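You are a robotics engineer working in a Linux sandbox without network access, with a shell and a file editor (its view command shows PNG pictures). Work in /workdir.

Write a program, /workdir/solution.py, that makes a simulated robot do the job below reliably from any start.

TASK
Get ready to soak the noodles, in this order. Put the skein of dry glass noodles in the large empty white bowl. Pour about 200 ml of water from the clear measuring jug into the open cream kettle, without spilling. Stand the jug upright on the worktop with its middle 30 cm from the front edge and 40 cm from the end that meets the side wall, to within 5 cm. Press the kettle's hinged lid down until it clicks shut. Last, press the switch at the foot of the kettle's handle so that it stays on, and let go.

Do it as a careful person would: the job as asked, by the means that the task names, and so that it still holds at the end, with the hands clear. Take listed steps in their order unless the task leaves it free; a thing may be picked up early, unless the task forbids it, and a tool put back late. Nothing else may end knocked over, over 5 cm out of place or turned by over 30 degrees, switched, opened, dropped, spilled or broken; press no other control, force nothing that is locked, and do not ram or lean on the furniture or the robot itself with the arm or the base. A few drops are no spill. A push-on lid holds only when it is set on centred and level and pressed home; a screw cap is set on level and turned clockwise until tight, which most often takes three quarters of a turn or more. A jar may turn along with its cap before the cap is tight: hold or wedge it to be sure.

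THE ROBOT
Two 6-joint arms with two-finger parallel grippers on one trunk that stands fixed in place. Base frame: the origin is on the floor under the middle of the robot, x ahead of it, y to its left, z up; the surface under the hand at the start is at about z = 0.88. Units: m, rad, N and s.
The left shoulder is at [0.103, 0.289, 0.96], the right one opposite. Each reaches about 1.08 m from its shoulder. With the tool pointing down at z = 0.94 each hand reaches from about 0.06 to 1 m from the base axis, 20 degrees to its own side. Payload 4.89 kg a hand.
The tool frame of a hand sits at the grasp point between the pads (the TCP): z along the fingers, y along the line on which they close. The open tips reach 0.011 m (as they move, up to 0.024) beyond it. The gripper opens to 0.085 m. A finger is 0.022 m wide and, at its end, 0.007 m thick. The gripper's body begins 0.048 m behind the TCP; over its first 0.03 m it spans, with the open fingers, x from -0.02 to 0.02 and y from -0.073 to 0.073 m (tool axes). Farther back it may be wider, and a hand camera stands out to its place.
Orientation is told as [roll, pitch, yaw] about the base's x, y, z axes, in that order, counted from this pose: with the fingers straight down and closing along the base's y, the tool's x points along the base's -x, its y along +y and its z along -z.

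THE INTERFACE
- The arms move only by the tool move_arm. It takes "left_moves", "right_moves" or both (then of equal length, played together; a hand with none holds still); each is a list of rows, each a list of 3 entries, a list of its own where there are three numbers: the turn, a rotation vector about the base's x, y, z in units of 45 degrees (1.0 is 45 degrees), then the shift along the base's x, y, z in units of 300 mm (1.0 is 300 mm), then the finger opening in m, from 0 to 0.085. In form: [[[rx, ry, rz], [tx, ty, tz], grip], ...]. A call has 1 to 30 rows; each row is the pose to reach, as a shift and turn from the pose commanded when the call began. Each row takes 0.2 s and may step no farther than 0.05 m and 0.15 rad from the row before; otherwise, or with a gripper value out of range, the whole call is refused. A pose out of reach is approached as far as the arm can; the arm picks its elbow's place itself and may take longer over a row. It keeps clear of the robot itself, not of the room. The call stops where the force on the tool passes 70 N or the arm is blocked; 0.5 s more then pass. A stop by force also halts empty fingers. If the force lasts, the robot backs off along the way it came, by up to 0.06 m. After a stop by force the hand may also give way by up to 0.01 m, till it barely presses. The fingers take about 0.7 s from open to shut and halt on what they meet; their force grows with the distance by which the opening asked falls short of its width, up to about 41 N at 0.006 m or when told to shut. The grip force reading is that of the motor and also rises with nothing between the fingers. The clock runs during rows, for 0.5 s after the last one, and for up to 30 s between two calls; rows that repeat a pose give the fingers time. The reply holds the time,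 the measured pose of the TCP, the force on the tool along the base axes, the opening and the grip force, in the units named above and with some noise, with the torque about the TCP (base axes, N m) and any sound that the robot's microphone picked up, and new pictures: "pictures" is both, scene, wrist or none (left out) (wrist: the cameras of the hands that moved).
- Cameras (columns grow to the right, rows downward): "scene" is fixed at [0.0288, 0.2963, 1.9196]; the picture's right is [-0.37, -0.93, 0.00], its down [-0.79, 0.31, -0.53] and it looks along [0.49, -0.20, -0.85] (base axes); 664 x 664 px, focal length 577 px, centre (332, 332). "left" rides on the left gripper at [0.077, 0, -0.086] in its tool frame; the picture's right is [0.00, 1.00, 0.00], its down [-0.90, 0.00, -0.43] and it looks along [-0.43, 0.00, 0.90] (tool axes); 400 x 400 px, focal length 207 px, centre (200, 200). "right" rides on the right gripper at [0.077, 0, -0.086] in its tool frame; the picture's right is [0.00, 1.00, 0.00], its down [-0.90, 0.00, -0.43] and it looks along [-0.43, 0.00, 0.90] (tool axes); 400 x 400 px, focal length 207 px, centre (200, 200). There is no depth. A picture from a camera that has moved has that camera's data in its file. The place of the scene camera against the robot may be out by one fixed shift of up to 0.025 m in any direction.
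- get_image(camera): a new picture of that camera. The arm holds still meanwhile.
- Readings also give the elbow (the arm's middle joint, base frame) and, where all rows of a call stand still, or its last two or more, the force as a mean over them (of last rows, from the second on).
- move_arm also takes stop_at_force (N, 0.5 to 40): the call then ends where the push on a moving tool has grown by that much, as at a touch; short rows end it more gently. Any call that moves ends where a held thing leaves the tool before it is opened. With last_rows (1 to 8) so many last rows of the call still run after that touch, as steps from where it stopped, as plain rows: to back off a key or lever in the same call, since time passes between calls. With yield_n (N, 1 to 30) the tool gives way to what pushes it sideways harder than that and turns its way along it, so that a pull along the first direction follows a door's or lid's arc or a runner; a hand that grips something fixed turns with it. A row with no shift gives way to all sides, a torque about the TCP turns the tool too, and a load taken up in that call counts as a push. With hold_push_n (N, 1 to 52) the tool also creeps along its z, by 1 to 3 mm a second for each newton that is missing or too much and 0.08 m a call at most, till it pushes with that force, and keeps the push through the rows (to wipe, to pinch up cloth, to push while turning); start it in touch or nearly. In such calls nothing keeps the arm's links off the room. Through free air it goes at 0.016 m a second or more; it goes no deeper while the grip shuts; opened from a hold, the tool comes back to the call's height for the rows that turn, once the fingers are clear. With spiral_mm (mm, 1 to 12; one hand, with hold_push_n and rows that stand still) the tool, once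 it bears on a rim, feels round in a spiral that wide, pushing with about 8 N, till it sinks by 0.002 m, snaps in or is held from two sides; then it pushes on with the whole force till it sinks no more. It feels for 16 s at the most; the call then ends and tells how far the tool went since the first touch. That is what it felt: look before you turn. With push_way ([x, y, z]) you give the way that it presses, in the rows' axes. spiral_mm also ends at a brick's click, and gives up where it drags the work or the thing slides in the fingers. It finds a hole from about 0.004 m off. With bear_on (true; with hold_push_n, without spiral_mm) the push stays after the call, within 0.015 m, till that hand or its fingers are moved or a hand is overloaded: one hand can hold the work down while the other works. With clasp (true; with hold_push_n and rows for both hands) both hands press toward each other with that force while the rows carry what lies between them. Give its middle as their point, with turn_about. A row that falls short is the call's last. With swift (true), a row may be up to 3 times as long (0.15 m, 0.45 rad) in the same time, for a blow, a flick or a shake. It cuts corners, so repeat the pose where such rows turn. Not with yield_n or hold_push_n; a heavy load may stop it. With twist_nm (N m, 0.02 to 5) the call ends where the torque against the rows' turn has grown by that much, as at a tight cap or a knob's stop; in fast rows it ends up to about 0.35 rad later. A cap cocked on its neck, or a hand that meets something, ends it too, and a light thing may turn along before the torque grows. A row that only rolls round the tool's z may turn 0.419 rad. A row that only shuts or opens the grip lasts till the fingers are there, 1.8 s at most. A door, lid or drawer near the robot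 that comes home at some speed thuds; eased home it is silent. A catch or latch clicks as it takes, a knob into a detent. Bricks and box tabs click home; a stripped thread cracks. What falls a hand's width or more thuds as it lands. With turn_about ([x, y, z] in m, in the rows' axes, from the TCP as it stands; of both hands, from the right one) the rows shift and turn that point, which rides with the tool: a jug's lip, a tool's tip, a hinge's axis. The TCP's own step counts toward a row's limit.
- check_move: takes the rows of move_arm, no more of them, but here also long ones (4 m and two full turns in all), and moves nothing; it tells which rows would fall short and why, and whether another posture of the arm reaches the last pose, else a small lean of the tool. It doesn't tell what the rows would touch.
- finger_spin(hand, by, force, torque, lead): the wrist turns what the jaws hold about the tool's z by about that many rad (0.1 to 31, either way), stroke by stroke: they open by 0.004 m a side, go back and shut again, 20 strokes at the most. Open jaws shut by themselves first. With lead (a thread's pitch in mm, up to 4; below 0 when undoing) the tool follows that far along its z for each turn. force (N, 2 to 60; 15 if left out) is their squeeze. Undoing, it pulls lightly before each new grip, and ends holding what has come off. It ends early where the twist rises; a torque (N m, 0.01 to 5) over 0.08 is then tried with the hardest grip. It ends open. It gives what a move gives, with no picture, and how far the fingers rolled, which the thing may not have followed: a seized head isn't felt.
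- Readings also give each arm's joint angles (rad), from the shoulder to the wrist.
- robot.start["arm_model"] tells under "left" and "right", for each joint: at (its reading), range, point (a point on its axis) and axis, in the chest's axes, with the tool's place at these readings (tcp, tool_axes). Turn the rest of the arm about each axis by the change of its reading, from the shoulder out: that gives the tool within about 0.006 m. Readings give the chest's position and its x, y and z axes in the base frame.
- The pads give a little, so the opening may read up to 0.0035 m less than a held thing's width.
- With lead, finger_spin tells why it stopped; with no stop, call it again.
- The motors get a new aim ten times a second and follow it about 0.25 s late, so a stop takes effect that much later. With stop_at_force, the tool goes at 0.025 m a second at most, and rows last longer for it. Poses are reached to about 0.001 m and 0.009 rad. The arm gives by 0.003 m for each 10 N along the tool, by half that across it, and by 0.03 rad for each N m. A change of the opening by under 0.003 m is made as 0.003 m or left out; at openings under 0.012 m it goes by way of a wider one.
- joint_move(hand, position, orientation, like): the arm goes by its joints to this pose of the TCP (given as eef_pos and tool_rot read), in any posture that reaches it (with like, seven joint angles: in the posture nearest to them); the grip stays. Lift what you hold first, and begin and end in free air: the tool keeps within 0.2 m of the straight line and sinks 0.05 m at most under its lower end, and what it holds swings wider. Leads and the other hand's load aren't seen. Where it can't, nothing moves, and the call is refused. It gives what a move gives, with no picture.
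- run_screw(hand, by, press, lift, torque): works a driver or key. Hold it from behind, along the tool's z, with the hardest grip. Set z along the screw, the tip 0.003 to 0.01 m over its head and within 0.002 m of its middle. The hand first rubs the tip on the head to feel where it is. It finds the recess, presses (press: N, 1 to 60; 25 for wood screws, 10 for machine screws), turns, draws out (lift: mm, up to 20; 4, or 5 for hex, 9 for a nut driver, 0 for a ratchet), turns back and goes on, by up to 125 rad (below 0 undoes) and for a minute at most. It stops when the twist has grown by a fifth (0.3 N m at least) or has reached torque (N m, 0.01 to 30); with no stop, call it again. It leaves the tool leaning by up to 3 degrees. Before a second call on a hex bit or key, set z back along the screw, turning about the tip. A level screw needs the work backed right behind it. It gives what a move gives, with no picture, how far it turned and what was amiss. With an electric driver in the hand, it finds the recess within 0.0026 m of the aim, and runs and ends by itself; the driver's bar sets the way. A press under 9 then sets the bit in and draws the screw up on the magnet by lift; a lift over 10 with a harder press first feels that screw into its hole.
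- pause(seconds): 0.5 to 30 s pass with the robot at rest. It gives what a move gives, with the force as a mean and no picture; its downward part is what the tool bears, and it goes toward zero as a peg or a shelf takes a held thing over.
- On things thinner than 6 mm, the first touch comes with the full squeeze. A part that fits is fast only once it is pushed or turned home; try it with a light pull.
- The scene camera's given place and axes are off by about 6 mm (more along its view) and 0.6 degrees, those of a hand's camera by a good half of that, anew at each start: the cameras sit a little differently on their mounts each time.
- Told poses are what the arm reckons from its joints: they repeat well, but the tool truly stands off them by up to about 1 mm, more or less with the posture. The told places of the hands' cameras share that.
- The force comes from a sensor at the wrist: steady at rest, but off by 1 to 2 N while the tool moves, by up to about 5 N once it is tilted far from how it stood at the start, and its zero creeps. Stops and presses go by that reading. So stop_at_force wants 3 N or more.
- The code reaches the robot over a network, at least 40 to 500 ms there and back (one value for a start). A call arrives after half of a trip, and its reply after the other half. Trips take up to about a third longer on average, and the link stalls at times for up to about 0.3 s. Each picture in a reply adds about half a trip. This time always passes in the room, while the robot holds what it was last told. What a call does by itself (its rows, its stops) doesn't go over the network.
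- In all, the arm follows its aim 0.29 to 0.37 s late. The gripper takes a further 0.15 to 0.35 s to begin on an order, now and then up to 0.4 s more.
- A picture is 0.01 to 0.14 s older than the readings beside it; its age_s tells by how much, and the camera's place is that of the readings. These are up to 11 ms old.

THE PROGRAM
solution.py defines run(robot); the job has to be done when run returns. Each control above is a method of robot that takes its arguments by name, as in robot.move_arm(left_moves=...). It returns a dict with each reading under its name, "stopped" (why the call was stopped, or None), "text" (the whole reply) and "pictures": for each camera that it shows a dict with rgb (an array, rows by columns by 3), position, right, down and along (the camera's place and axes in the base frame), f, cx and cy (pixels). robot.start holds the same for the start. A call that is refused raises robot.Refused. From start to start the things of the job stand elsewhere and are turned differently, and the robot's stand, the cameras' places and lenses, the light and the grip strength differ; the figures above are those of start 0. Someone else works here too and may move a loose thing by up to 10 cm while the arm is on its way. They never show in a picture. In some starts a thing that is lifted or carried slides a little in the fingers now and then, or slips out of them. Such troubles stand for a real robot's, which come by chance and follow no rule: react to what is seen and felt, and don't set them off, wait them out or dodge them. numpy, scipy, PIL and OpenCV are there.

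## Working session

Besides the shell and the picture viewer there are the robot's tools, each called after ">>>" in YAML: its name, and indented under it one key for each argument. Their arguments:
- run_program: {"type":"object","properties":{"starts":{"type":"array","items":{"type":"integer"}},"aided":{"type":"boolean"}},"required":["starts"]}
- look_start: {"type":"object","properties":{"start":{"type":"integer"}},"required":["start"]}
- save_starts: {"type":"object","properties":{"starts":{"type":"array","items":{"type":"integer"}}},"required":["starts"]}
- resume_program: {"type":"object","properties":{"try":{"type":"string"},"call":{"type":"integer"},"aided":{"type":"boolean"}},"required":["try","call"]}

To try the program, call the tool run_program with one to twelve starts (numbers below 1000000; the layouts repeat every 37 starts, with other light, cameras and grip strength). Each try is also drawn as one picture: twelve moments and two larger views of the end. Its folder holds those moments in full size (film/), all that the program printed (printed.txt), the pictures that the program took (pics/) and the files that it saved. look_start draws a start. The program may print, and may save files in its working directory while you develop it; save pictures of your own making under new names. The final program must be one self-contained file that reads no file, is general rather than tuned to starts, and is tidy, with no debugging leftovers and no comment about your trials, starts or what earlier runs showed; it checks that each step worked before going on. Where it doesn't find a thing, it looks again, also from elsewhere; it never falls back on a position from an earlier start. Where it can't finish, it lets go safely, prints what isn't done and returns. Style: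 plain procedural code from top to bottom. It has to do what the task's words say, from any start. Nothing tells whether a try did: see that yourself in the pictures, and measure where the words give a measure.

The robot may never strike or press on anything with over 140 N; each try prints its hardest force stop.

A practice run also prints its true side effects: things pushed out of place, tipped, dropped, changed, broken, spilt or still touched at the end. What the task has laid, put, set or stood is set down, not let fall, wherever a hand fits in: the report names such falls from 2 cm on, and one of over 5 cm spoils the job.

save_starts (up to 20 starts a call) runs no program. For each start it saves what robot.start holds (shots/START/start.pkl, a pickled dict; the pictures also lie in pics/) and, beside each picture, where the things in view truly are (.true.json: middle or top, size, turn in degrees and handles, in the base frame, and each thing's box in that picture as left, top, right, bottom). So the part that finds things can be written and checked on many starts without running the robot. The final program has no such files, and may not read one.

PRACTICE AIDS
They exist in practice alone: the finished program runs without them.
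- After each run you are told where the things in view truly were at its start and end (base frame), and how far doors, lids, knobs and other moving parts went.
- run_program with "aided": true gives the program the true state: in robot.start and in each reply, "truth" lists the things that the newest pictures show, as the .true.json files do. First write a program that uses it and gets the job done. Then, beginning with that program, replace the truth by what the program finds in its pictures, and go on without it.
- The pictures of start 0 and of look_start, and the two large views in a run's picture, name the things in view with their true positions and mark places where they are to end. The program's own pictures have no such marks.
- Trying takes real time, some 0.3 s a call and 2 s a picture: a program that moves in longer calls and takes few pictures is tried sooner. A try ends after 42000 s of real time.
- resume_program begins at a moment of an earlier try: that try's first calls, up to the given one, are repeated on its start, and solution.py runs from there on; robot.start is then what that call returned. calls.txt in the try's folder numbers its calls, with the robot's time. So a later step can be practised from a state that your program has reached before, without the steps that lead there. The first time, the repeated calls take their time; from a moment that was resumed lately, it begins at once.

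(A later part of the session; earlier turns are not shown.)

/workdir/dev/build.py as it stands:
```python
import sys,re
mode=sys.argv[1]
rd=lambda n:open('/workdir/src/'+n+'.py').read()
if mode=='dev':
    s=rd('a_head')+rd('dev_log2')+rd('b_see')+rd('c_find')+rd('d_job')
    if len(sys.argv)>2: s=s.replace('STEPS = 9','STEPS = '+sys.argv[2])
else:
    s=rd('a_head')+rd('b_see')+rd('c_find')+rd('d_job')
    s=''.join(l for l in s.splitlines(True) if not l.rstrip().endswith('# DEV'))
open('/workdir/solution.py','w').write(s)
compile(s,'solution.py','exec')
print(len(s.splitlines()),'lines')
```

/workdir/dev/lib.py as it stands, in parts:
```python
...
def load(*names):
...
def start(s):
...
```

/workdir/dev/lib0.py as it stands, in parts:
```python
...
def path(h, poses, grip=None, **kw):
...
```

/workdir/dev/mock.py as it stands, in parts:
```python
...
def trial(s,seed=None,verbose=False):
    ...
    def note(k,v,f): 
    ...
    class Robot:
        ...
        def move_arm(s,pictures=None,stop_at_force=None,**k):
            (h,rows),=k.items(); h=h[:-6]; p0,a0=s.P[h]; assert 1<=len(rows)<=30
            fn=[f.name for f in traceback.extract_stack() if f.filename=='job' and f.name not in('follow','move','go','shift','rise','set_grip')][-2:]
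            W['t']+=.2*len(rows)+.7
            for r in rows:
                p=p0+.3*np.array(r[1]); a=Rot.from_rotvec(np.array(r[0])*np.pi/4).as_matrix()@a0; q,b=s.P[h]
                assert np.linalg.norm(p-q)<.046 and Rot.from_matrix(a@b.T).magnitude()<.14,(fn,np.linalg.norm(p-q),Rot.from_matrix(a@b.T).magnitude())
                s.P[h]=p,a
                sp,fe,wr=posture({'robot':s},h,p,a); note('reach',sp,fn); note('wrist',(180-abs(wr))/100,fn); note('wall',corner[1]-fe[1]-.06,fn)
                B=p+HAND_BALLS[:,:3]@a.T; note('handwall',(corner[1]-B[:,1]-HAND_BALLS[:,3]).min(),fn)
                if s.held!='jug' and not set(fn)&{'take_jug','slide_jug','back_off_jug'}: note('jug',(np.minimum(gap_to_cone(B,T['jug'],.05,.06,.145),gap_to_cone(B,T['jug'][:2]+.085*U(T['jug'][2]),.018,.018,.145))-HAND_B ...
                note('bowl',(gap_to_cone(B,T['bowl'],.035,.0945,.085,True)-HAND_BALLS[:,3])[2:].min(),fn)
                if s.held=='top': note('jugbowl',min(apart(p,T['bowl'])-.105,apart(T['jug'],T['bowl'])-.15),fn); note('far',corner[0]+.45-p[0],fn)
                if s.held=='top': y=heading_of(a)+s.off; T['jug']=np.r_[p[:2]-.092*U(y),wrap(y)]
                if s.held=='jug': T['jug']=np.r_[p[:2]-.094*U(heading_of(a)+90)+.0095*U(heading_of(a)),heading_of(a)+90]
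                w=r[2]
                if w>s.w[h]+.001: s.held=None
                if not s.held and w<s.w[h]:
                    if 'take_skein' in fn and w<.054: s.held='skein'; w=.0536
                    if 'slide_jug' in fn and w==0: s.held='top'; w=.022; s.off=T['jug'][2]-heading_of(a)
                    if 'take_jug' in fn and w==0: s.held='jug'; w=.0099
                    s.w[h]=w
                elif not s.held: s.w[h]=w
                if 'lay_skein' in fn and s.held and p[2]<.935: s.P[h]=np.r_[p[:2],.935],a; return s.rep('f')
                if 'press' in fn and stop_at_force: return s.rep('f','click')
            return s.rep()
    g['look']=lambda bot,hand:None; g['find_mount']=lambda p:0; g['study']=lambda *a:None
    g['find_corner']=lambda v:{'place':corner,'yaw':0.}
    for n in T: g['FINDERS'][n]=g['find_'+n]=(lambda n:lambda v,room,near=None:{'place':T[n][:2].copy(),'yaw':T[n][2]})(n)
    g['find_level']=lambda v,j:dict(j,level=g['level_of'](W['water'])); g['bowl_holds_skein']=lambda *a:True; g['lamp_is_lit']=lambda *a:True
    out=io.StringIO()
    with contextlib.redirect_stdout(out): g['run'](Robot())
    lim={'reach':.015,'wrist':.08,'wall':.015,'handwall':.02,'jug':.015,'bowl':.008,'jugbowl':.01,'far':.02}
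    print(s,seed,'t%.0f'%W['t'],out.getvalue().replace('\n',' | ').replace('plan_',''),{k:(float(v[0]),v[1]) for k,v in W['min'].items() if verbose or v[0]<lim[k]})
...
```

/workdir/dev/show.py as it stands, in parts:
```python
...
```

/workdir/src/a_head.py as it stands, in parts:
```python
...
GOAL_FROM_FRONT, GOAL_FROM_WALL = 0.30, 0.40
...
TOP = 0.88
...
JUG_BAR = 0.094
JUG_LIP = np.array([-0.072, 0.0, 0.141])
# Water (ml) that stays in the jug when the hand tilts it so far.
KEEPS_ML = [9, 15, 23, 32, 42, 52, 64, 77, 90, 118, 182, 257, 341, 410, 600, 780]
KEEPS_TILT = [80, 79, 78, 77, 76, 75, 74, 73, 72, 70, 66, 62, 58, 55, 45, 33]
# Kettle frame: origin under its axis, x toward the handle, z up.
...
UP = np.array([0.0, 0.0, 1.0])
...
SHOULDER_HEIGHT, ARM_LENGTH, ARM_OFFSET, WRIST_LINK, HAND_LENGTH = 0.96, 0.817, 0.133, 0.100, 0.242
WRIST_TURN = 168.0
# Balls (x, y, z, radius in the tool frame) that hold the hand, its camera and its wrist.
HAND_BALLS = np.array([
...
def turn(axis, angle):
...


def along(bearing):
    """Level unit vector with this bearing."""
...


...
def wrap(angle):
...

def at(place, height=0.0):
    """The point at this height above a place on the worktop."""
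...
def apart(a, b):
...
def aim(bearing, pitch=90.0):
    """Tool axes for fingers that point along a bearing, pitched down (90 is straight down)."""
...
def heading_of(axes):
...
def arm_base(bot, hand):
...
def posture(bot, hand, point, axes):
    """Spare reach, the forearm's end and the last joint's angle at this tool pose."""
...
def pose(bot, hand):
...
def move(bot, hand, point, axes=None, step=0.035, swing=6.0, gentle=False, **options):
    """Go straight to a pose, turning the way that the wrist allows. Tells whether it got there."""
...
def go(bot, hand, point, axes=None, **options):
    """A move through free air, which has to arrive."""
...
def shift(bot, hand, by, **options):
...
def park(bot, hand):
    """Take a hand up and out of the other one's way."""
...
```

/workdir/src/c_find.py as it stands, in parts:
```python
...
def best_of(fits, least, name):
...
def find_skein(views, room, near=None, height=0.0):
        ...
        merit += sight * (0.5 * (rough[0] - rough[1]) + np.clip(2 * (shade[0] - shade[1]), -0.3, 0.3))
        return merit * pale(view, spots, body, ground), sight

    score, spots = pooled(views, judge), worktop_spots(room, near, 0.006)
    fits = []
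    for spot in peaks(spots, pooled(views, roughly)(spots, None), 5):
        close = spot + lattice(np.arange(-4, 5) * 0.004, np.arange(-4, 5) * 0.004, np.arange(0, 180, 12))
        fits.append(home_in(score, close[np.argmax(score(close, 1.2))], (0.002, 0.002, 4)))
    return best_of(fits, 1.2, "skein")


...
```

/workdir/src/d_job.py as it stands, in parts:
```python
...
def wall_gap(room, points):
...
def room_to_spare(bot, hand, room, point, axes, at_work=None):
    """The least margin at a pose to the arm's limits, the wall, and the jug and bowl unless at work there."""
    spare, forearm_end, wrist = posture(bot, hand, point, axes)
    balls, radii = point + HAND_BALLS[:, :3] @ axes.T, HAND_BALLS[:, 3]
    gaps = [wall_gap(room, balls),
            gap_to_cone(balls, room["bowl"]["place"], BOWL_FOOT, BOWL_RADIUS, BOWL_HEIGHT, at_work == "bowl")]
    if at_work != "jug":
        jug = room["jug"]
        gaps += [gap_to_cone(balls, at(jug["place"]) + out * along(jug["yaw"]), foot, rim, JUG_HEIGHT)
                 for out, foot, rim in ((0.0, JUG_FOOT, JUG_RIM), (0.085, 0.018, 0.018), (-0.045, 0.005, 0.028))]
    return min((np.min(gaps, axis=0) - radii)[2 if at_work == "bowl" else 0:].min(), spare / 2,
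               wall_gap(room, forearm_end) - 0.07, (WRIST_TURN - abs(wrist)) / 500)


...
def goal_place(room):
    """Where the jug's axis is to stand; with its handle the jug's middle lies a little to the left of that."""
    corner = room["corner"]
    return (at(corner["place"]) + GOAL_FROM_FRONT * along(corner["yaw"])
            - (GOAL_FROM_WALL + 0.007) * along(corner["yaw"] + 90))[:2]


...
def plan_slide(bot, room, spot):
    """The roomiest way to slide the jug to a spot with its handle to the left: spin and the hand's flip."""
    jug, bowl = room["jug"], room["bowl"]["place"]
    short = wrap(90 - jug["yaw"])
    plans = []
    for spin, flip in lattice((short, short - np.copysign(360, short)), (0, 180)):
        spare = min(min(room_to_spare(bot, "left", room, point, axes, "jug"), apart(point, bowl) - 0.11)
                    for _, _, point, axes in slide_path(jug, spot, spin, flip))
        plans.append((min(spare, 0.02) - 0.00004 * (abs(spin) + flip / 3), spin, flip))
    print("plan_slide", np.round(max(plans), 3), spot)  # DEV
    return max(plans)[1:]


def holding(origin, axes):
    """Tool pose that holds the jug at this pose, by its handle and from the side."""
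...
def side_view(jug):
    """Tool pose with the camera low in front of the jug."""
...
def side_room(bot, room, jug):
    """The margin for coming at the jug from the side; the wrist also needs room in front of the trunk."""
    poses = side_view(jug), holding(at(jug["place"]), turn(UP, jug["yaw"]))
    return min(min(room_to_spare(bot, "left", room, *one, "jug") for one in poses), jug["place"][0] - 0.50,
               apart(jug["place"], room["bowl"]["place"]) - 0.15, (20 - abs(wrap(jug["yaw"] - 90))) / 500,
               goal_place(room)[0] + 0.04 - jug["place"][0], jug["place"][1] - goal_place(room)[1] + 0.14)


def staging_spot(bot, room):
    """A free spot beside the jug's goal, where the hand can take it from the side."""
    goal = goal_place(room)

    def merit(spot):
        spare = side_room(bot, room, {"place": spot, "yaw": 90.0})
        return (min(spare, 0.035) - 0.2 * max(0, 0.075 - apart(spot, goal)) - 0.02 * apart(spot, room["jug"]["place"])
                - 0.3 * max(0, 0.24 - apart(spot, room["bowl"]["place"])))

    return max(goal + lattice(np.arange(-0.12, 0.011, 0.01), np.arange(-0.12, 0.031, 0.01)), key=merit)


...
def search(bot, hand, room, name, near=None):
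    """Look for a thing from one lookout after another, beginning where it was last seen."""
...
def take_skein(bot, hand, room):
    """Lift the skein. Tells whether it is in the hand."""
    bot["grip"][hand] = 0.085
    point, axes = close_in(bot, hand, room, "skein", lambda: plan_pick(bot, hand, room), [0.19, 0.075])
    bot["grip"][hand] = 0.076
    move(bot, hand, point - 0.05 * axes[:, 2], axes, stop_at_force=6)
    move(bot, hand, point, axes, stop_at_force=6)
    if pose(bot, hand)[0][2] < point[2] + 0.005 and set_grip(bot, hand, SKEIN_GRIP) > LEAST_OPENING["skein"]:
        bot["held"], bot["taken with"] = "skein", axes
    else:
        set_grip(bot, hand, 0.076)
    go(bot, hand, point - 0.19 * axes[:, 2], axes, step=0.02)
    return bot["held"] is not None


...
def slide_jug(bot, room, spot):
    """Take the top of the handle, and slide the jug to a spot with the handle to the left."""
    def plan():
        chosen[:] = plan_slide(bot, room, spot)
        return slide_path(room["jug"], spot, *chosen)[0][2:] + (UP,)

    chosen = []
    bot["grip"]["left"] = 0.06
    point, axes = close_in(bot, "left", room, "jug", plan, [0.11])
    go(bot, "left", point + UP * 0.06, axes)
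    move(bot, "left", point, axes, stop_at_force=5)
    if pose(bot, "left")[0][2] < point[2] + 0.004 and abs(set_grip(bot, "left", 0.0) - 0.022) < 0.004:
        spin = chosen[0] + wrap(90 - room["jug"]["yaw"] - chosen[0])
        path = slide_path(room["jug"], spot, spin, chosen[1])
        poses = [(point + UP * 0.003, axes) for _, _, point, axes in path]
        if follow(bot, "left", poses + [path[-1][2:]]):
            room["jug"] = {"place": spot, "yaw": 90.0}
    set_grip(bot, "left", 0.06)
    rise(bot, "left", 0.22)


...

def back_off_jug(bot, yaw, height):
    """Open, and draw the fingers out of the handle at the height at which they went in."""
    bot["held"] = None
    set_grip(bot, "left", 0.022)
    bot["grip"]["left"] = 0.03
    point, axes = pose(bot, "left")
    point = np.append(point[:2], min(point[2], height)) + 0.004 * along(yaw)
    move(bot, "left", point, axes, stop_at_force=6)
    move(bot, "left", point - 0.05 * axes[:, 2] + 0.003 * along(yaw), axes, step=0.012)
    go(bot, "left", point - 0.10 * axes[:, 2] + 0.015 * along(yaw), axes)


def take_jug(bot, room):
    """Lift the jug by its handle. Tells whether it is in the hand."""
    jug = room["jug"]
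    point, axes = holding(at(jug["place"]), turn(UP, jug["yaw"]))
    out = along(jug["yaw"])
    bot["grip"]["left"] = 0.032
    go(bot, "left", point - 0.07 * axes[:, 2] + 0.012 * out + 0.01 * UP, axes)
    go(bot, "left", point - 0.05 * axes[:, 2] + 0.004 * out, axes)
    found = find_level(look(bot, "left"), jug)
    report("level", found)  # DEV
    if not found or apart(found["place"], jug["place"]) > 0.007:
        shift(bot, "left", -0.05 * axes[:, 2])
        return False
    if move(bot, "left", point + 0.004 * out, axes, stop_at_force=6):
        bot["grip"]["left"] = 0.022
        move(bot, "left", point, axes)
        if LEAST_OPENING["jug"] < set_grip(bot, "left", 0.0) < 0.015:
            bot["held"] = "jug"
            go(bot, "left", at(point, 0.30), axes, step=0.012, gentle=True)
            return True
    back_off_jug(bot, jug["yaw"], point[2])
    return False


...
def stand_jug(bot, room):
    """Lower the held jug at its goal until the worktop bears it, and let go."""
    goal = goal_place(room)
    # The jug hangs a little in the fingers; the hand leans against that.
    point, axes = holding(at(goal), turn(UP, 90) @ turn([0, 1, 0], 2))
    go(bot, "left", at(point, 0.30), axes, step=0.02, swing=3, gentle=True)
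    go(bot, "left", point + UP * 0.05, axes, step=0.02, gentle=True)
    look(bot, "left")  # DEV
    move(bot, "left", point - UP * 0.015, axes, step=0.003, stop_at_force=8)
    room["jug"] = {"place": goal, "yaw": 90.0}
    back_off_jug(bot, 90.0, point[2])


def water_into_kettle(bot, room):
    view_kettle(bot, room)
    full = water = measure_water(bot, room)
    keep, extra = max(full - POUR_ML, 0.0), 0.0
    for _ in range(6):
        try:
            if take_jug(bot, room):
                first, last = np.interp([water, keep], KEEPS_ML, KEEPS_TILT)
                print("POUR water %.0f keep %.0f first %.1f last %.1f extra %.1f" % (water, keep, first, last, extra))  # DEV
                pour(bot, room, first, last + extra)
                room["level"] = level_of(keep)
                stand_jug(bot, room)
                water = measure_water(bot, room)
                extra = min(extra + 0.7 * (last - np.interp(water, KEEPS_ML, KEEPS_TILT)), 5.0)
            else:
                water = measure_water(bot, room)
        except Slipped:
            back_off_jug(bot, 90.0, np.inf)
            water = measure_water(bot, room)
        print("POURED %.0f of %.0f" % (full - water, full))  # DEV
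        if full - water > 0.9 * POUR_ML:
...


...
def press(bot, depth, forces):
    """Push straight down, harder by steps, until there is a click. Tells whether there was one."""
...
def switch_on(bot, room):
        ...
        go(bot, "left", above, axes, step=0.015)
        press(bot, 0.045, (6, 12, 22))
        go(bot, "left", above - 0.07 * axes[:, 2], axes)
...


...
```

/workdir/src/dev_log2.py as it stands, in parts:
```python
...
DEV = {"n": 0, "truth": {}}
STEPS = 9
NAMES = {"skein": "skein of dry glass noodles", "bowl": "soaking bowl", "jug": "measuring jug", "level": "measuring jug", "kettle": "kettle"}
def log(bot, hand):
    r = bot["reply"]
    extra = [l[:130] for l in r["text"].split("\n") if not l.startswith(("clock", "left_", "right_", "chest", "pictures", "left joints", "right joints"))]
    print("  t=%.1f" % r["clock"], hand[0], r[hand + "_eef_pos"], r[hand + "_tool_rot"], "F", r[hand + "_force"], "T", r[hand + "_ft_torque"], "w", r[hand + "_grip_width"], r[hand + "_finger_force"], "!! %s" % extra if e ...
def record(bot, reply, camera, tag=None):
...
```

```bash
cd /workdir && cat src/a_head.py > solution.py && cat >> solution.py <<'E'

def log(*a): pass
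def run(robot):
    bot = {"robot": robot, "reply": robot.start, "grip": {"left": 0.085, "right": 0.085}, "held": None, "heard": ""}
    park(bot, "right")
    import pickle
    out = []
    first = True
    for heading, pitch, z in [(0,30,0.11),(0,30,0.3),(20,30,0.11),(0,40,0.10),(20,40,0.10),(0,90,0.024),(90,90,0.024),(-90,90,0.024),(179,90,0.115),(0,66,0.024),(0,90,0.2),(0,66,0.2),(0,90,0.3)]:
        for y in (0.0, 0.1, 0.2, 0.28, 0.35, 0.42):
            here, now = pose(bot, "left")
            axes = aim(heading, pitch)
            x0 = 0.42 + 0.242 * np.cos(np.radians(pitch))
            pts = [np.array([x0 - 0.011 * i, y, TOP + z]) for i in range(29)]
            rows = [[(Rotation.from_matrix(axes @ now.T).as_rotvec() / (np.pi / 4)).tolist(), ((p - here) / 0.3).tolist(), 0.085] for p in pts]
            r = robot.check_move(left_moves=rows)
            if first: print(r); first = False
            out.append((heading, pitch, z, y, x0, r["text"]))
    pickle.dump(out, open("self.pkl", "wb"))
E
```

```text
(no output)
```

>>> run_program:
  starts: [0]
  aided: true

```text
start 0: the program ran to its end; ended at 18 s after 79 calls; force stops 0; side effects: none; picture: runs/013_start0/film.png
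truly, at the start (base frame, m): skein of dry glass noodles middle [0.348, 0.353, 0.895], turned 150.0 degrees; soaking bowl middle [0.334, -0.258, 0.922], turned 4.0 degrees; measuring jug middle [0.51, 0.269, 0.952], turned 1.0 degrees; kettle middle [0.925, 0.367, 0.994], turned -70.0 degrees; worktop left of the sink top [0.45, -0.05, 0.88], turned -90.0 degrees; kettle lid middle [0.933, 0.347, 1.152], turned to 82.0 degrees (shut 0.0, open 82.0); kettle switch middle [0.842, 0.312, 0.918], turned to 0.0 degrees (shut 0.0, open 14.0)
truly, at the end (base frame, m): skein of dry glass noodles middle [0.348, 0.353, 0.895], turned 150.0 degrees; soaking bowl middle [0.334, -0.258, 0.922], turned 4.0 degrees; measuring jug middle [0.51, 0.269, 0.952], turned 1.0 degrees; kettle middle [0.925, 0.367, 0.994], turned -70.0 degrees; worktop left of the sink top [0.45, -0.05, 0.88], turned -90.0 degrees; kettle lid middle [0.933, 0.347, 1.152], turned to 82.0 degrees (shut 0.0, open 82.0); kettle switch middle [0.842, 0.312, 0.918], turned to 0.0 degrees (shut 0.0, open 14.0)
truly, parts that move: kettle lid turns from 0 (shut) to 82 (open) degrees: 82 at the start, 82 to 82 on the way, 82 at the end; kettle switch turns from 0 (shut) to 14 (open) degrees: 0 at the start, 0 to 0 on the way, 0 at the end
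{'stopped': None, 'text': 'every row is in reach', 'every row is in reach': '', 'truth': [{'name': 'skein of dry glass noodles', 'centre': [0.348, 0.353, 0.895], 'size': [0.1, 0.056, 0.03], 'yaw': 150.0, 'tilt': 0, 'foot_top_z': [0.88, 0.91]}, {'name': 'soaking bowl', 'centre': [0.334, -0.258, 0.922], 'size': [0.19, 0.187, 0.085], 'yaw': 4.0, 'tilt': 0, 'foot_top_z': [0.88, 0.965]}, {'name': 'measuring jug', 'centre': [0.51, 0.269, 0.952], 'size': [0.173, 0.12, 0.145], 'yaw': 1.0, 'tilt': 0, 'foot_top_z': [0.88, 1.025], 'handles': [[0.59, 0.271, 0.96]]}, {'name': 'kettle', 'centre': [0.925, 0.367, 0.994], 'size': [0.219, 0.156, 0.196], 'yaw': -70.0, 'tilt': 0, 'foot_top_z': [0.896, 1.092], 'handles': [[0.957, 0.279, 1.009]]}, {'name': 'worktop left of the sink', 'top': [0.45, -0.05, 0.88], 'size': [0.84, 0.32], 'yaw': -90.0}, {'name': 'kettle lid', 'centre': [0.933, 0.347, 1.152], 'handles': [[0.939, 0.327, 1.172]], 'moves': 'turns', 'axis': [0.94, 0.34, 0.0], 'pivot': [0.935, 0.339, 1.095], 'now': 82.0, 'shut_open': [0.0, 82.0]}, {'name': 'kettle switch', 'centre': [0.842, 0.312, 0.918], 'handles': [[0.839, 0.308, 0.922]], 'moves': 'turns', 'axis': [0.76, -0.64, 0.0], 'pivot': [0.867, 0.341, 0.918], 'now': 0.0, 'shut_open': [0.0, 14.0]}], 'pictures': {}}
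```

```bash
cd /workdir && python - <<'E'
import sys; sys.path.insert(0,'dev')
from lib import *
import re
g=load('a_head'); globals().update({k:v for k,v in g.items() if not k.startswith('__')})
st,tr=start(0)
class R: pass
r=R(); r.start=st; bot={'robot':r}
out=pickle.load(open('runs/013_start0/self.pkl','rb'))
print(out[4][-1][:700])
B=arm_base(bot,'left')
for h,p,z,y,x0,t in out:
    m=re.search(r'rows? (\d+)',t)
    if not m: print(h,p,z,y,'ok'); continue
    i=int(m.group(1))-1
    pt=np.array([x0-0.011*i,y,TOP+z]); a=aim(h,p); sp,fe,wr=posture(bot,'left',pt,a); w=pt-HAND_LENGTH*a[:,2]
    why=re.search(r'\(row \d+: ([^;]*)',t)
    print(h,p,z,y,'x %.3f'%pt[0],'wrist',w.round(2),'d %.3f'%apart(w,B),'fe',fe.round(2),'d %.3f 3d %.3f'%(apart(fe,B),np.linalg.norm(fe-B)),why.group(1)[:40] if why else t[:60])
E
```

```text
left hand would fall short: row 15, 16, 17, 18, 19, 20, 21, 22, 23, 24, 25, 26, 27, 28, 29 (row 15: the arm would meet the robot's body; short by 0.012 m and 0.0 rad; no clear posture reaches the last pose from here; it does with the tool turned by [0.0, 0.524, 0.0] rad about the base axes)
0 30 0.11 0.0 ok
0 30 0.11 0.1 ok
0 30 0.11 0.2 x 0.344 wrist [0.13 0.2  1.11] d 0.232 fe [0.17 0.34 1.03] d 0.132 3d 0.149 the arm would meet the robot's body
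0 30 0.11 0.28 x 0.443 wrist [0.23 0.28 1.11] d 0.223 fe [0.19 0.41 1.02] d 0.128 3d 0.144 the arm would meet the robot's body
0 30 0.11 0.35 x 0.476 wrist [0.27 0.35 1.11] d 0.218 fe [0.17 0.46 1.03] d 0.120 3d 0.137 the arm would meet the robot's body
0 30 0.11 0.42 x 0.498 wrist [0.29 0.42 1.11] d 0.228 fe [0.16 0.49 1.03] d 0.127 3d 0.145 the arm would meet the robot's body
0 30 0.3 0.0 ok
0 30 0.3 0.1 ok
0 30 0.3 0.2 ok
0 30 0.3 0.28 ok
0 30 0.3 0.35 x 0.399 wrist [0.19 0.35 1.3 ] d 0.147 fe [0.06 0.42 1.22] d 0.004 3d 0.260 the arm would meet the robot's body
0 30 0.3 0.42 x 0.443 wrist [0.23 0.42 1.3 ] d 0.173 fe [0.09 0.45 1.23] d 0.044 3d 0.270 the arm would meet the robot's body
20 30 0.11 0.0 x 0.432 wrist [ 0.23 -0.07  1.11] d 0.522 fe [0.29 0.08 1.07] d 0.413 3d 0.427 the arm would meet the robot's body
20 30 0.11 0.1 x 0.355 wrist [0.16 0.03 1.11] d 0.404 fe [0.22 0.18 1.07] d 0.288 3d 0.310 the arm would meet the robot's body
20 30 0.11 0.2 ok
20 30 0.11 0.28 x 0.355 wrist [0.16 0.21 1.11] d 0.233 fe [0.17 0.36 1.04] d 0.124 3d 0.146 the arm would meet the robot's body
20 30 0.11 0.35 x 0.432 wrist [0.23 0.28 1.11] d 0.225 fe [0.19 0.41 1.03] d 0.128 3d 0.144 the arm would meet the robot's body
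20 30 0.11 0.42 x 0.465 wrist [0.27 0.35 1.11] d 0.220 fe [0.18 0.46 1.02] d 0.125 3d 0.140 the arm would meet the robot's body
0 40 0.1 0.0 ok
0 40 0.1 0.1 ok
0 40 0.1 0.2 ok
0 40 0.1 0.28 x 0.407 wrist [0.22 0.28 1.14] d 0.214 fe [0.16 0.42 1.06] d 0.103 3d 0.143 the arm would meet the robot's body
0 40 0.1 0.35 x 0.451 wrist [0.27 0.35 1.14] d 0.218 fe [0.16 0.45 1.06] d 0.106 3d 0.146 the arm would meet the robot's body
0 40 0.1 0.42 x 0.462 wrist [0.28 0.42 1.14] d 0.217 fe [0.14 0.48 1.07] d 0.099 3d 0.146 the arm would meet the robot's body
20 40 0.1 0.0 ok
20 40 0.1 0.1 ok
20 40 0.1 0.2 ok
20 40 0.1 0.28 x 0.319 wrist [0.15 0.22 1.14] d 0.221 fe [0.14 0.37 1.07] d 0.096 3d 0.150 the arm would meet the robot's body
20 40 0.1 0.35 x 0.407 wrist [0.23 0.29 1.14] d 0.219 fe [0.17 0.42 1.06] d 0.107 3d 0.147 the arm would meet the robot's body
20 40 0.1 0.42 x 0.440 wrist [0.27 0.36 1.14] d 0.216 fe [0.16 0.46 1.06] d 0.106 3d 0.145 the arm would meet the robot's body
0 90 0.024 0.0 ok
0 90 0.024 0.1 ok
0 90 0.024 0.2 ok
0 90 0.024 0.28 x 0.222 wrist [0.22 0.28 1.15] d 0.214 fe [0.13 0.42 1.15] d 0.068 3d 0.198 the arm would meet the robot's body
0 90 0.024 0.35 x 0.255 wrist [0.26 0.35 1.15] d 0.207 fe [0.12 0.44 1.15] d 0.059 3d 0.195 the arm would meet the robot's body
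0 90 0.024 0.42 x 0.255 wrist [0.26 0.42 1.15] d 0.195 fe [0.09 0.45 1.15] d 0.043 3d 0.191 the arm would meet the robot's body
90 90 0.024 0.0 ok
90 90 0.024 0.1 ok
90 90 0.024 0.2 ok
90 90 0.024 0.28 x 0.211 wrist [0.21 0.28 1.15] d 0.206 fe [0.12 0.42 1.15] d 0.057 3d 0.195 the arm would meet the robot's body
90 90 0.024 0.35 x 0.244 wrist [0.24 0.35 1.15] d 0.197 fe [0.1  0.44 1.15] d 0.045 3d 0.191 the arm would meet the robot's body
90 90 0.024 0.42 x 0.255 wrist [0.26 0.42 1.15] d 0.195 fe [0.09 0.45 1.15] d 0.043 3d 0.191 the arm would meet the robot's body
-90 90 0.024 0.0 ok
-90 90 0.024 0.1 ok
-90 90 0.024 0.2 ok
-90 90 0.024 0.28 x 0.211 wrist [0.21 0.28 1.15] d 0.206 fe [0.12 0.42 1.15] d 0.057 3d 0.195 the arm would meet the robot's body
-90 90 0.024 0.35 x 0.244 wrist [0.24 0.35 1.15] d 0.197 fe [0.1  0.44 1.15] d 0.045 3d 0.191 the arm would meet the robot's body
-90 90 0.024 0.42 x 0.255 wrist [0.26 0.42 1.15] d 0.195 fe [0.09 0.45 1.15] d 0.043 3d 0.191 the arm would meet the robot's body
179 90 0.115 0.0 x 0.420 wrist [0.42 0.   1.24] d 0.553 fe [0.42 0.17 1.24] d 0.437 3d 0.517 joint 6 at its end (1 is at the shoulder
179 90 0.115 0.1 x 0.420 wrist [0.42 0.1  1.24] d 0.482 fe [0.39 0.26 1.24] d 0.363 3d 0.457 joint 6 at its end (1 is at the shoulder
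179 90 0.115 0.2 x 0.420 wrist [0.42 0.2  1.24] d 0.422 fe [0.35 0.35 1.24] d 0.300 3d 0.409 joint 6 at its end (1 is at the shoulder
179 90 0.115 0.28 x 0.420 wrist [0.42 0.28 1.24] d 0.386 fe [0.32 0.41 1.24] d 0.263 3d 0.382 joint 6 at its end (1 is at the shoulder
179 90 0.115 0.35 x 0.211 wrist [0.21 0.35 1.24] d 0.166 fe [0.06 0.42 1.24] d 0.000 3d 0.277 the arm would meet the robot's body
179 90 0.115 0.42 x 0.266 wrist [0.27 0.42 1.24] d 0.206 fe [0.1  0.46 1.24] d 0.057 3d 0.283 the arm would meet the robot's body
0 66 0.024 0.0 ok
0 66 0.024 0.1 ok
0 66 0.024 0.2 ok
0 66 0.024 0.28 x 0.331 wrist [0.23 0.28 1.13] d 0.223 fe [0.15 0.42 1.08] d 0.087 3d 0.152 the arm would meet the robot's body
0 66 0.024 0.35 x 0.364 wrist [0.27 0.35 1.13] d 0.218 fe [0.14 0.45 1.09] d 0.080 3d 0.149 the arm would meet the robot's body
0 66 0.024 0.42 x 0.375 wrist [0.28 0.42 1.13] d 0.217 fe [0.12 0.47 1.09] d 0.077 3d 0.153 the arm would meet the robot's body
0 90 0.2 0.0 ok
0 90 0.2 0.1 ok
0 90 0.2 0.2 ok
0 90 0.2 0.28 ok
0 90 0.2 0.35 x 0.189 wrist [0.19 0.35 1.32] d 0.147 fe [0.03 0.4  1.32] d 0.038 3d 0.364 the arm would meet the robot's body
0 90 0.2 0.42 x 0.255 wrist [0.26 0.42 1.32] d 0.195 fe [0.09 0.45 1.32] d 0.043 3d 0.364 the arm would meet the robot's body
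0 66 0.2 0.0 ok
0 66 0.2 0.1 ok
0 66 0.2 0.2 ok
0 66 0.2 0.28 ok
0 66 0.2 0.35 x 0.287 wrist [0.19 0.35 1.3 ] d 0.147 fe [0.03 0.4  1.27] d 0.032 3d 0.309 the arm would meet the robot's body
0 66 0.2 0.42 x 0.353 wrist [0.26 0.42 1.3 ] d 0.195 fe [0.09 0.45 1.27] d 0.048 3d 0.314 the arm would meet the robot's body
0 90 0.3 0.0 ok
0 90 0.3 0.1 ok
0 90 0.3 0.2 ok
0 90 0.3 0.28 ok
0 90 0.3 0.35 x 0.189 wrist [0.19 0.35 1.42] d 0.147 fe [0.03 0.4  1.42] d 0.038 3d 0.464 the arm would meet the robot's body
0 90 0.3 0.42 x 0.222 wrist [0.22 0.42 1.42] d 0.162 fe [0.06 0.41 1.42] d 0.008 3d 0.462 the arm would meet the robot's body
```

```bash
cd /workdir && python - <<'E'
def sub(p,*pairs):
    s=open(p).read()
    for a,b in pairs:
        assert s.count(a)>=1,a
        s=s.replace(a,b)
    open(p,'w').write(s)
sub('src/a_head.py',
('WRIST_TURN = 168.0\n','WRIST_TURN, WRIST_NEAREST = 168.0, 0.225\n'),
('''JUG_LIP = np.array([-0.072, 0.0, 0.141])
''','''JUG_LIP = np.array([-0.072, 0.0, 0.141])
# The left hand takes the jug from the front while its handle points this way.
HANDLE_WAY = 108.0
'''))
sub('src/c_find.py',('return best_of(fits, 1.2, "skein")','return best_of(fits, 1.2 if near is None else 1.0, "skein")'))
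sub('src/d_job.py',
('''               wall_gap(room, forearm_end) - 0.07, (WRIST_TURN - abs(wrist)) / 500)''',
'''               wall_gap(room, forearm_end) - 0.07, (WRIST_TURN - abs(wrist)) / 500,
               apart(point - HAND_LENGTH * axes[:, 2], arm_base(bot, hand)) - WRIST_NEAREST)'''),
('''    return (at(corner["place"]) + GOAL_FROM_FRONT * along(corner["yaw"])
            - (GOAL_FROM_WALL + 0.007) * along(corner["yaw"] + 90))[:2]''',
'''    middle = at(corner["place"]) + GOAL_FROM_FRONT * along(corner["yaw"]) - GOAL_FROM_WALL * along(corner["yaw"] + 90)
    return (middle - 0.007 * along(HANDLE_WAY))[:2]'''),
("with its handle the jug's middle lies a little to the left of that","the handle draws the jug's middle a little its way"),
('short = wrap(90 - jug["yaw"])','short = wrap(HANDLE_WAY - jug["yaw"])'),
('''    """The margin for coming at the jug from the side; the wrist also needs room in front of the trunk."""
    poses = side_view(jug), holding(at(jug["place"]), turn(UP, jug["yaw"]))
    return min(min(room_to_spare(bot, "left", room, *one, "jug") for one in poses), jug["place"][0] - 0.50,
               apart(jug["place"], room["bowl"]["place"]) - 0.15, (20 - abs(wrap(jug["yaw"] - 90))) / 500,
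               goal_place(room)[0] + 0.04 - jug["place"][0], jug["place"][1] - goal_place(room)[1] + 0.14)
''','''    """The margin for coming at the jug from the side, which needs it near its goal and turned the right way."""
    point, axes = holding(at(jug["place"]), turn(UP, jug["yaw"]))
    poses = side_view(jug), (point, axes), (point - 0.07 * axes[:, 2] + 0.012 * along(jug["yaw"]), axes)
    ahead, left = jug["place"] - goal_place(room)
    return min(min(room_to_spare(bot, "left", room, *one, "jug") for one in poses), jug["place"][0] - 0.50,
               0.04 - ahead, 0.09 - abs(left + 0.03), apart(jug["place"], room["bowl"]["place"]) - 0.15,
               (20 - abs(wrap(jug["yaw"] - HANDLE_WAY))) / 500)
'''),
('{"place": spot, "yaw": 90.0}','{"place": spot, "yaw": HANDLE_WAY}'),
('np.arange(-0.12, 0.031, 0.01)), key=merit)','np.arange(-0.10, 0.031, 0.01)), key=merit)'),
('wrap(90 - room["jug"]["yaw"] - chosen[0])','wrap(HANDLE_WAY - room["jug"]["yaw"] - chosen[0])'),
('[0.19, 0.075])','[0.19, 0.095])'),
('''    move(bot, "left", point - 0.05 * axes[:, 2] + 0.003 * along(yaw), axes, step=0.012)
    go(bot, "left", point - 0.10 * axes[:, 2] + 0.015 * along(yaw), axes)
''','''    move(bot, "left", point - 0.065 * axes[:, 2] + 0.004 * along(yaw), axes, step=0.012)
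'''),
('''        shift(bot, "left", -0.05 * axes[:, 2])
        return False''','''        shift(bot, "left", -0.02 * axes[:, 2])
        return False'''),
('turn(UP, 90) @ turn([0, 1, 0], 2))','turn(UP, HANDLE_WAY) @ turn([0, 1, 0], 2))'),
('''    room["jug"] = {"place": goal, "yaw": 90.0}
    back_off_jug(bot, 90.0, point[2])''','''    room["jug"] = {"place": goal, "yaw": HANDLE_WAY}
    back_off_jug(bot, point[2])'''),
('back_off_jug(bot, 90.0, np.inf)','back_off_jug(bot, np.inf)'),
('back_off_jug(bot, jug["yaw"], point[2])','back_off_jug(bot, point[2])'),
('def back_off_jug(bot, yaw, height):','def back_off_jug(bot, height):'),
('''    point = np.append(point[:2], min(point[2], height)) + 0.004 * along(yaw)
''','''    out = along(heading_of(axes) + 90)
    point = np.append(point[:2], min(point[2], height)) + 0.004 * out
'''),
('point - 0.065 * axes[:, 2] + 0.004 * along(yaw)','point - 0.065 * axes[:, 2] + 0.004 * out'),
('press(bot, 0.045, (6, 12, 22))','press(bot, 0.045, (10, 18, 30))'),
)
sub('src/dev_log2.py',('STEPS = 9\n','''STEPS = 9
import builtins
def print(*a):
    with open("log.txt", "a") as f: builtins.print(*a, file=f)
    if str(a[0]).startswith(("POURED", "Stopped", "The hand")): builtins.print(*a)
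'''))
sub('dev/mock.py',("note('reach',sp,fn);","note('reach',sp,fn); note('self',apart(p-.242*a[:,2],g['arm_base']({'robot':s},h))-.225+max(0,p[2]-1.08)*.4,fn); note('fold',(70-abs(wrap(heading_of(a)-g['arm_bearing']({'robot':s},h,p,a))))/100 if abs(a[2,2])<.55 and h=='left' and abs(a[2,1])<.2 else 1,fn);"),("lim={","lim={'self':.01,'fold':.05,"),("'bowl':.008","'bowl':.003"))
E
python dev/mock.py n | cut -c1-250 | sed 's/pick.*drop[^|]*|//' ;python dev/mock.py 0 1 2 4 5 | grep -v '{}$' | cut -c1-330; python dev/build.py dev
```

```text
0 None t199  slide [1.60e-02 1.07e+02 0.00e+00] [0.54138948 0.16294292] |  {}
1 None t201  slide [ 1.30e-02 -1.16e+02  1.80e+02] [0.54138948 0.11294292] |  {}
2 None t174   {}
3 None t194  slide [ 1.6e-02 -4.5e+01  1.8e+02] [0.61138948 0.11294292] |  {}
4 None t201  slide [1.9e-02 2.4e+01 0.0e+00] [0.54138948 0.11294292] |  {}
5 None t201  slide [ 0.02 -3.    0.  ] [0.62138948 0.11294292] |  {}
6 None t209  slide [1.20e-02 1.99e+02 0.00e+00] [0.54138948 0.11294292] |  {}
7 None t210  slide [ 0.02 -1.    0.  ] [0.54138948 0.11294292] |  {}
8 None t209  slide [1.9e-02 2.8e+01 0.0e+00] [0.54138948 0.11294292] |  {}
9 None t221  slide [1.20e-02 1.98e+02 0.00e+00] [0.54138948 0.11294292] |  {}
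10 None t202  slide [1.50e-02 1.32e+02 0.00e+00] [0.54138948 0.21294292] |  {}
11 None t198  slide [0.02 8.   0.  ] [0.54138948 0.11294292] |  {}
12 None t214  slide [1.3e-02 1.8e+02 0.0e+00] [0.54138948 0.14294292] |  {}
14 None t209  slide [1.30e-02 1.77e+02 0.00e+00] [0.54138948 0.17294292] |  {}
15 None t214  slide [1.40e-02 1.41e+02 0.00e+00] [0.54138948 0.11294292] |  {}
16 None t176   {'fold': (-0.045, ['water_into_kettle', 'take_jug'])}
17 None t194  slide [1.8e-02 5.1e+01 0.0e+00] [0.54138948 0.11294292] |  {}
18 None t198  slide [ 1.5e-02 -7.3e+01  1.8e+02] [0.55138948 0.11294292] |  {}
19 None t205  slide [1.40e-02 1.49e+02 0.00e+00] [0.54138948 0.11294292] |  {}
21 None t199  slide [1.60e-02 1.08e+02 0.00e+00] [0.55138948 0.16294292] |  {}
22 None t204  slide [ 1.30e-02 -1.19e+02  1.80e+02] [0.54138948 0.16294292] |  {}
23 None t197  slide [1.50e-02 1.19e+02 0.00e+00] [0.54138948 0.16294292] |  {}
24 None t211  slide [1.60e-02 1.12e+02 0.00e+00] [0.54138948 0.11294292] |  {}
25 None t195  slide [1.8e-02 5.5e+01 0.0e+00] [0.54138948 0.16294292] |  {}
26 None t212  slide [ 1.30e-02 -1.25e+02  1.80e+02] [0.54138948 0.14294292] |  {}
27 None t209  slide [1.9e-02 3.3e+01 0.0e+00] [0.54138948 0.14294292] |  {}
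28 None t210  slide [1.30e-02 1.86e+02 0.00e+00] [0.61138948 0.11294292] |  {}
29 None t207  slide [1.20e-02 1.88e+02 0.00e+00] [0.54138948 0.17294292] |  {}
30 None t208  slide [1.30e-02 1.82e+02 0.00e+00] [0.54138948 0.14294292] |  {}
31 None t193  slide [ 0.019 18.     0.   ] [0.54138948 0.16294292] |  {}
32 None t209  slide [1.2e-02 1.9e+02 0.0e+00] [0.54138948 0.16294292] |  {}
33 None t196  slide [1.8e-02 3.8e+01 0.0e+00] [0.54138948 0.11294292] |  {}
34 None t200  slide [ 1.20e-02 -1.45e+02  1.80e+02] [0.54138948 0.11294292] |  {}
35 None t196  slide [ 1.4e-02 -8.7e+01  1.8e+02] [0.54138948 0.11294292] |  {}
36 None t207  slide [ 1.6e-02 -4.6e+01  1.8e+02] [0.54138948 0.11294292] |  {}
16 0 t177 pick left 0.023 [ 0.  0. -1.] | drop left 0.012 [ 0.  0. -1.] |  {'fold': (-0.045, ['water_into_kettle', 'take_jug'])}
16 1 t176 pick left 0.023 [ 0.  0. -1.] | drop left 0.012 [ 0.  0. -1.] |  {'fold': (-0.045, ['water_into_kettle', 'take_jug'])}
32 2 t208 pick left 0.024 [ 0.  0. -1.] | drop left 0.012 [ 0.  0. -1.] | slide [-8.0e-03 -1.7e+02  1.8e+02] [0.54138948 0.16294292] |  {'jugbowl': (0.006, ['measure_water', 'slide_jug'])}
16 4 t176 pick left 0.023 [ 0.  0. -1.] | drop left 0.012 [ 0.  0. -1.] |  {'fold': (-0.045, ['water_into_kettle', 'take_jug'])}
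7 5 t212 pick right -0.016 [ 0.4  -0.08 -0.91] | drop right 0.004 [-0.2  -0.07 -0.98] | slide [ 0.02 -1.    0.  ] [0.54138948 0.13294292] |  {'jug': (-0.008, ['noodles_into_bowl', 'take_skein'])}
1199 lines
```

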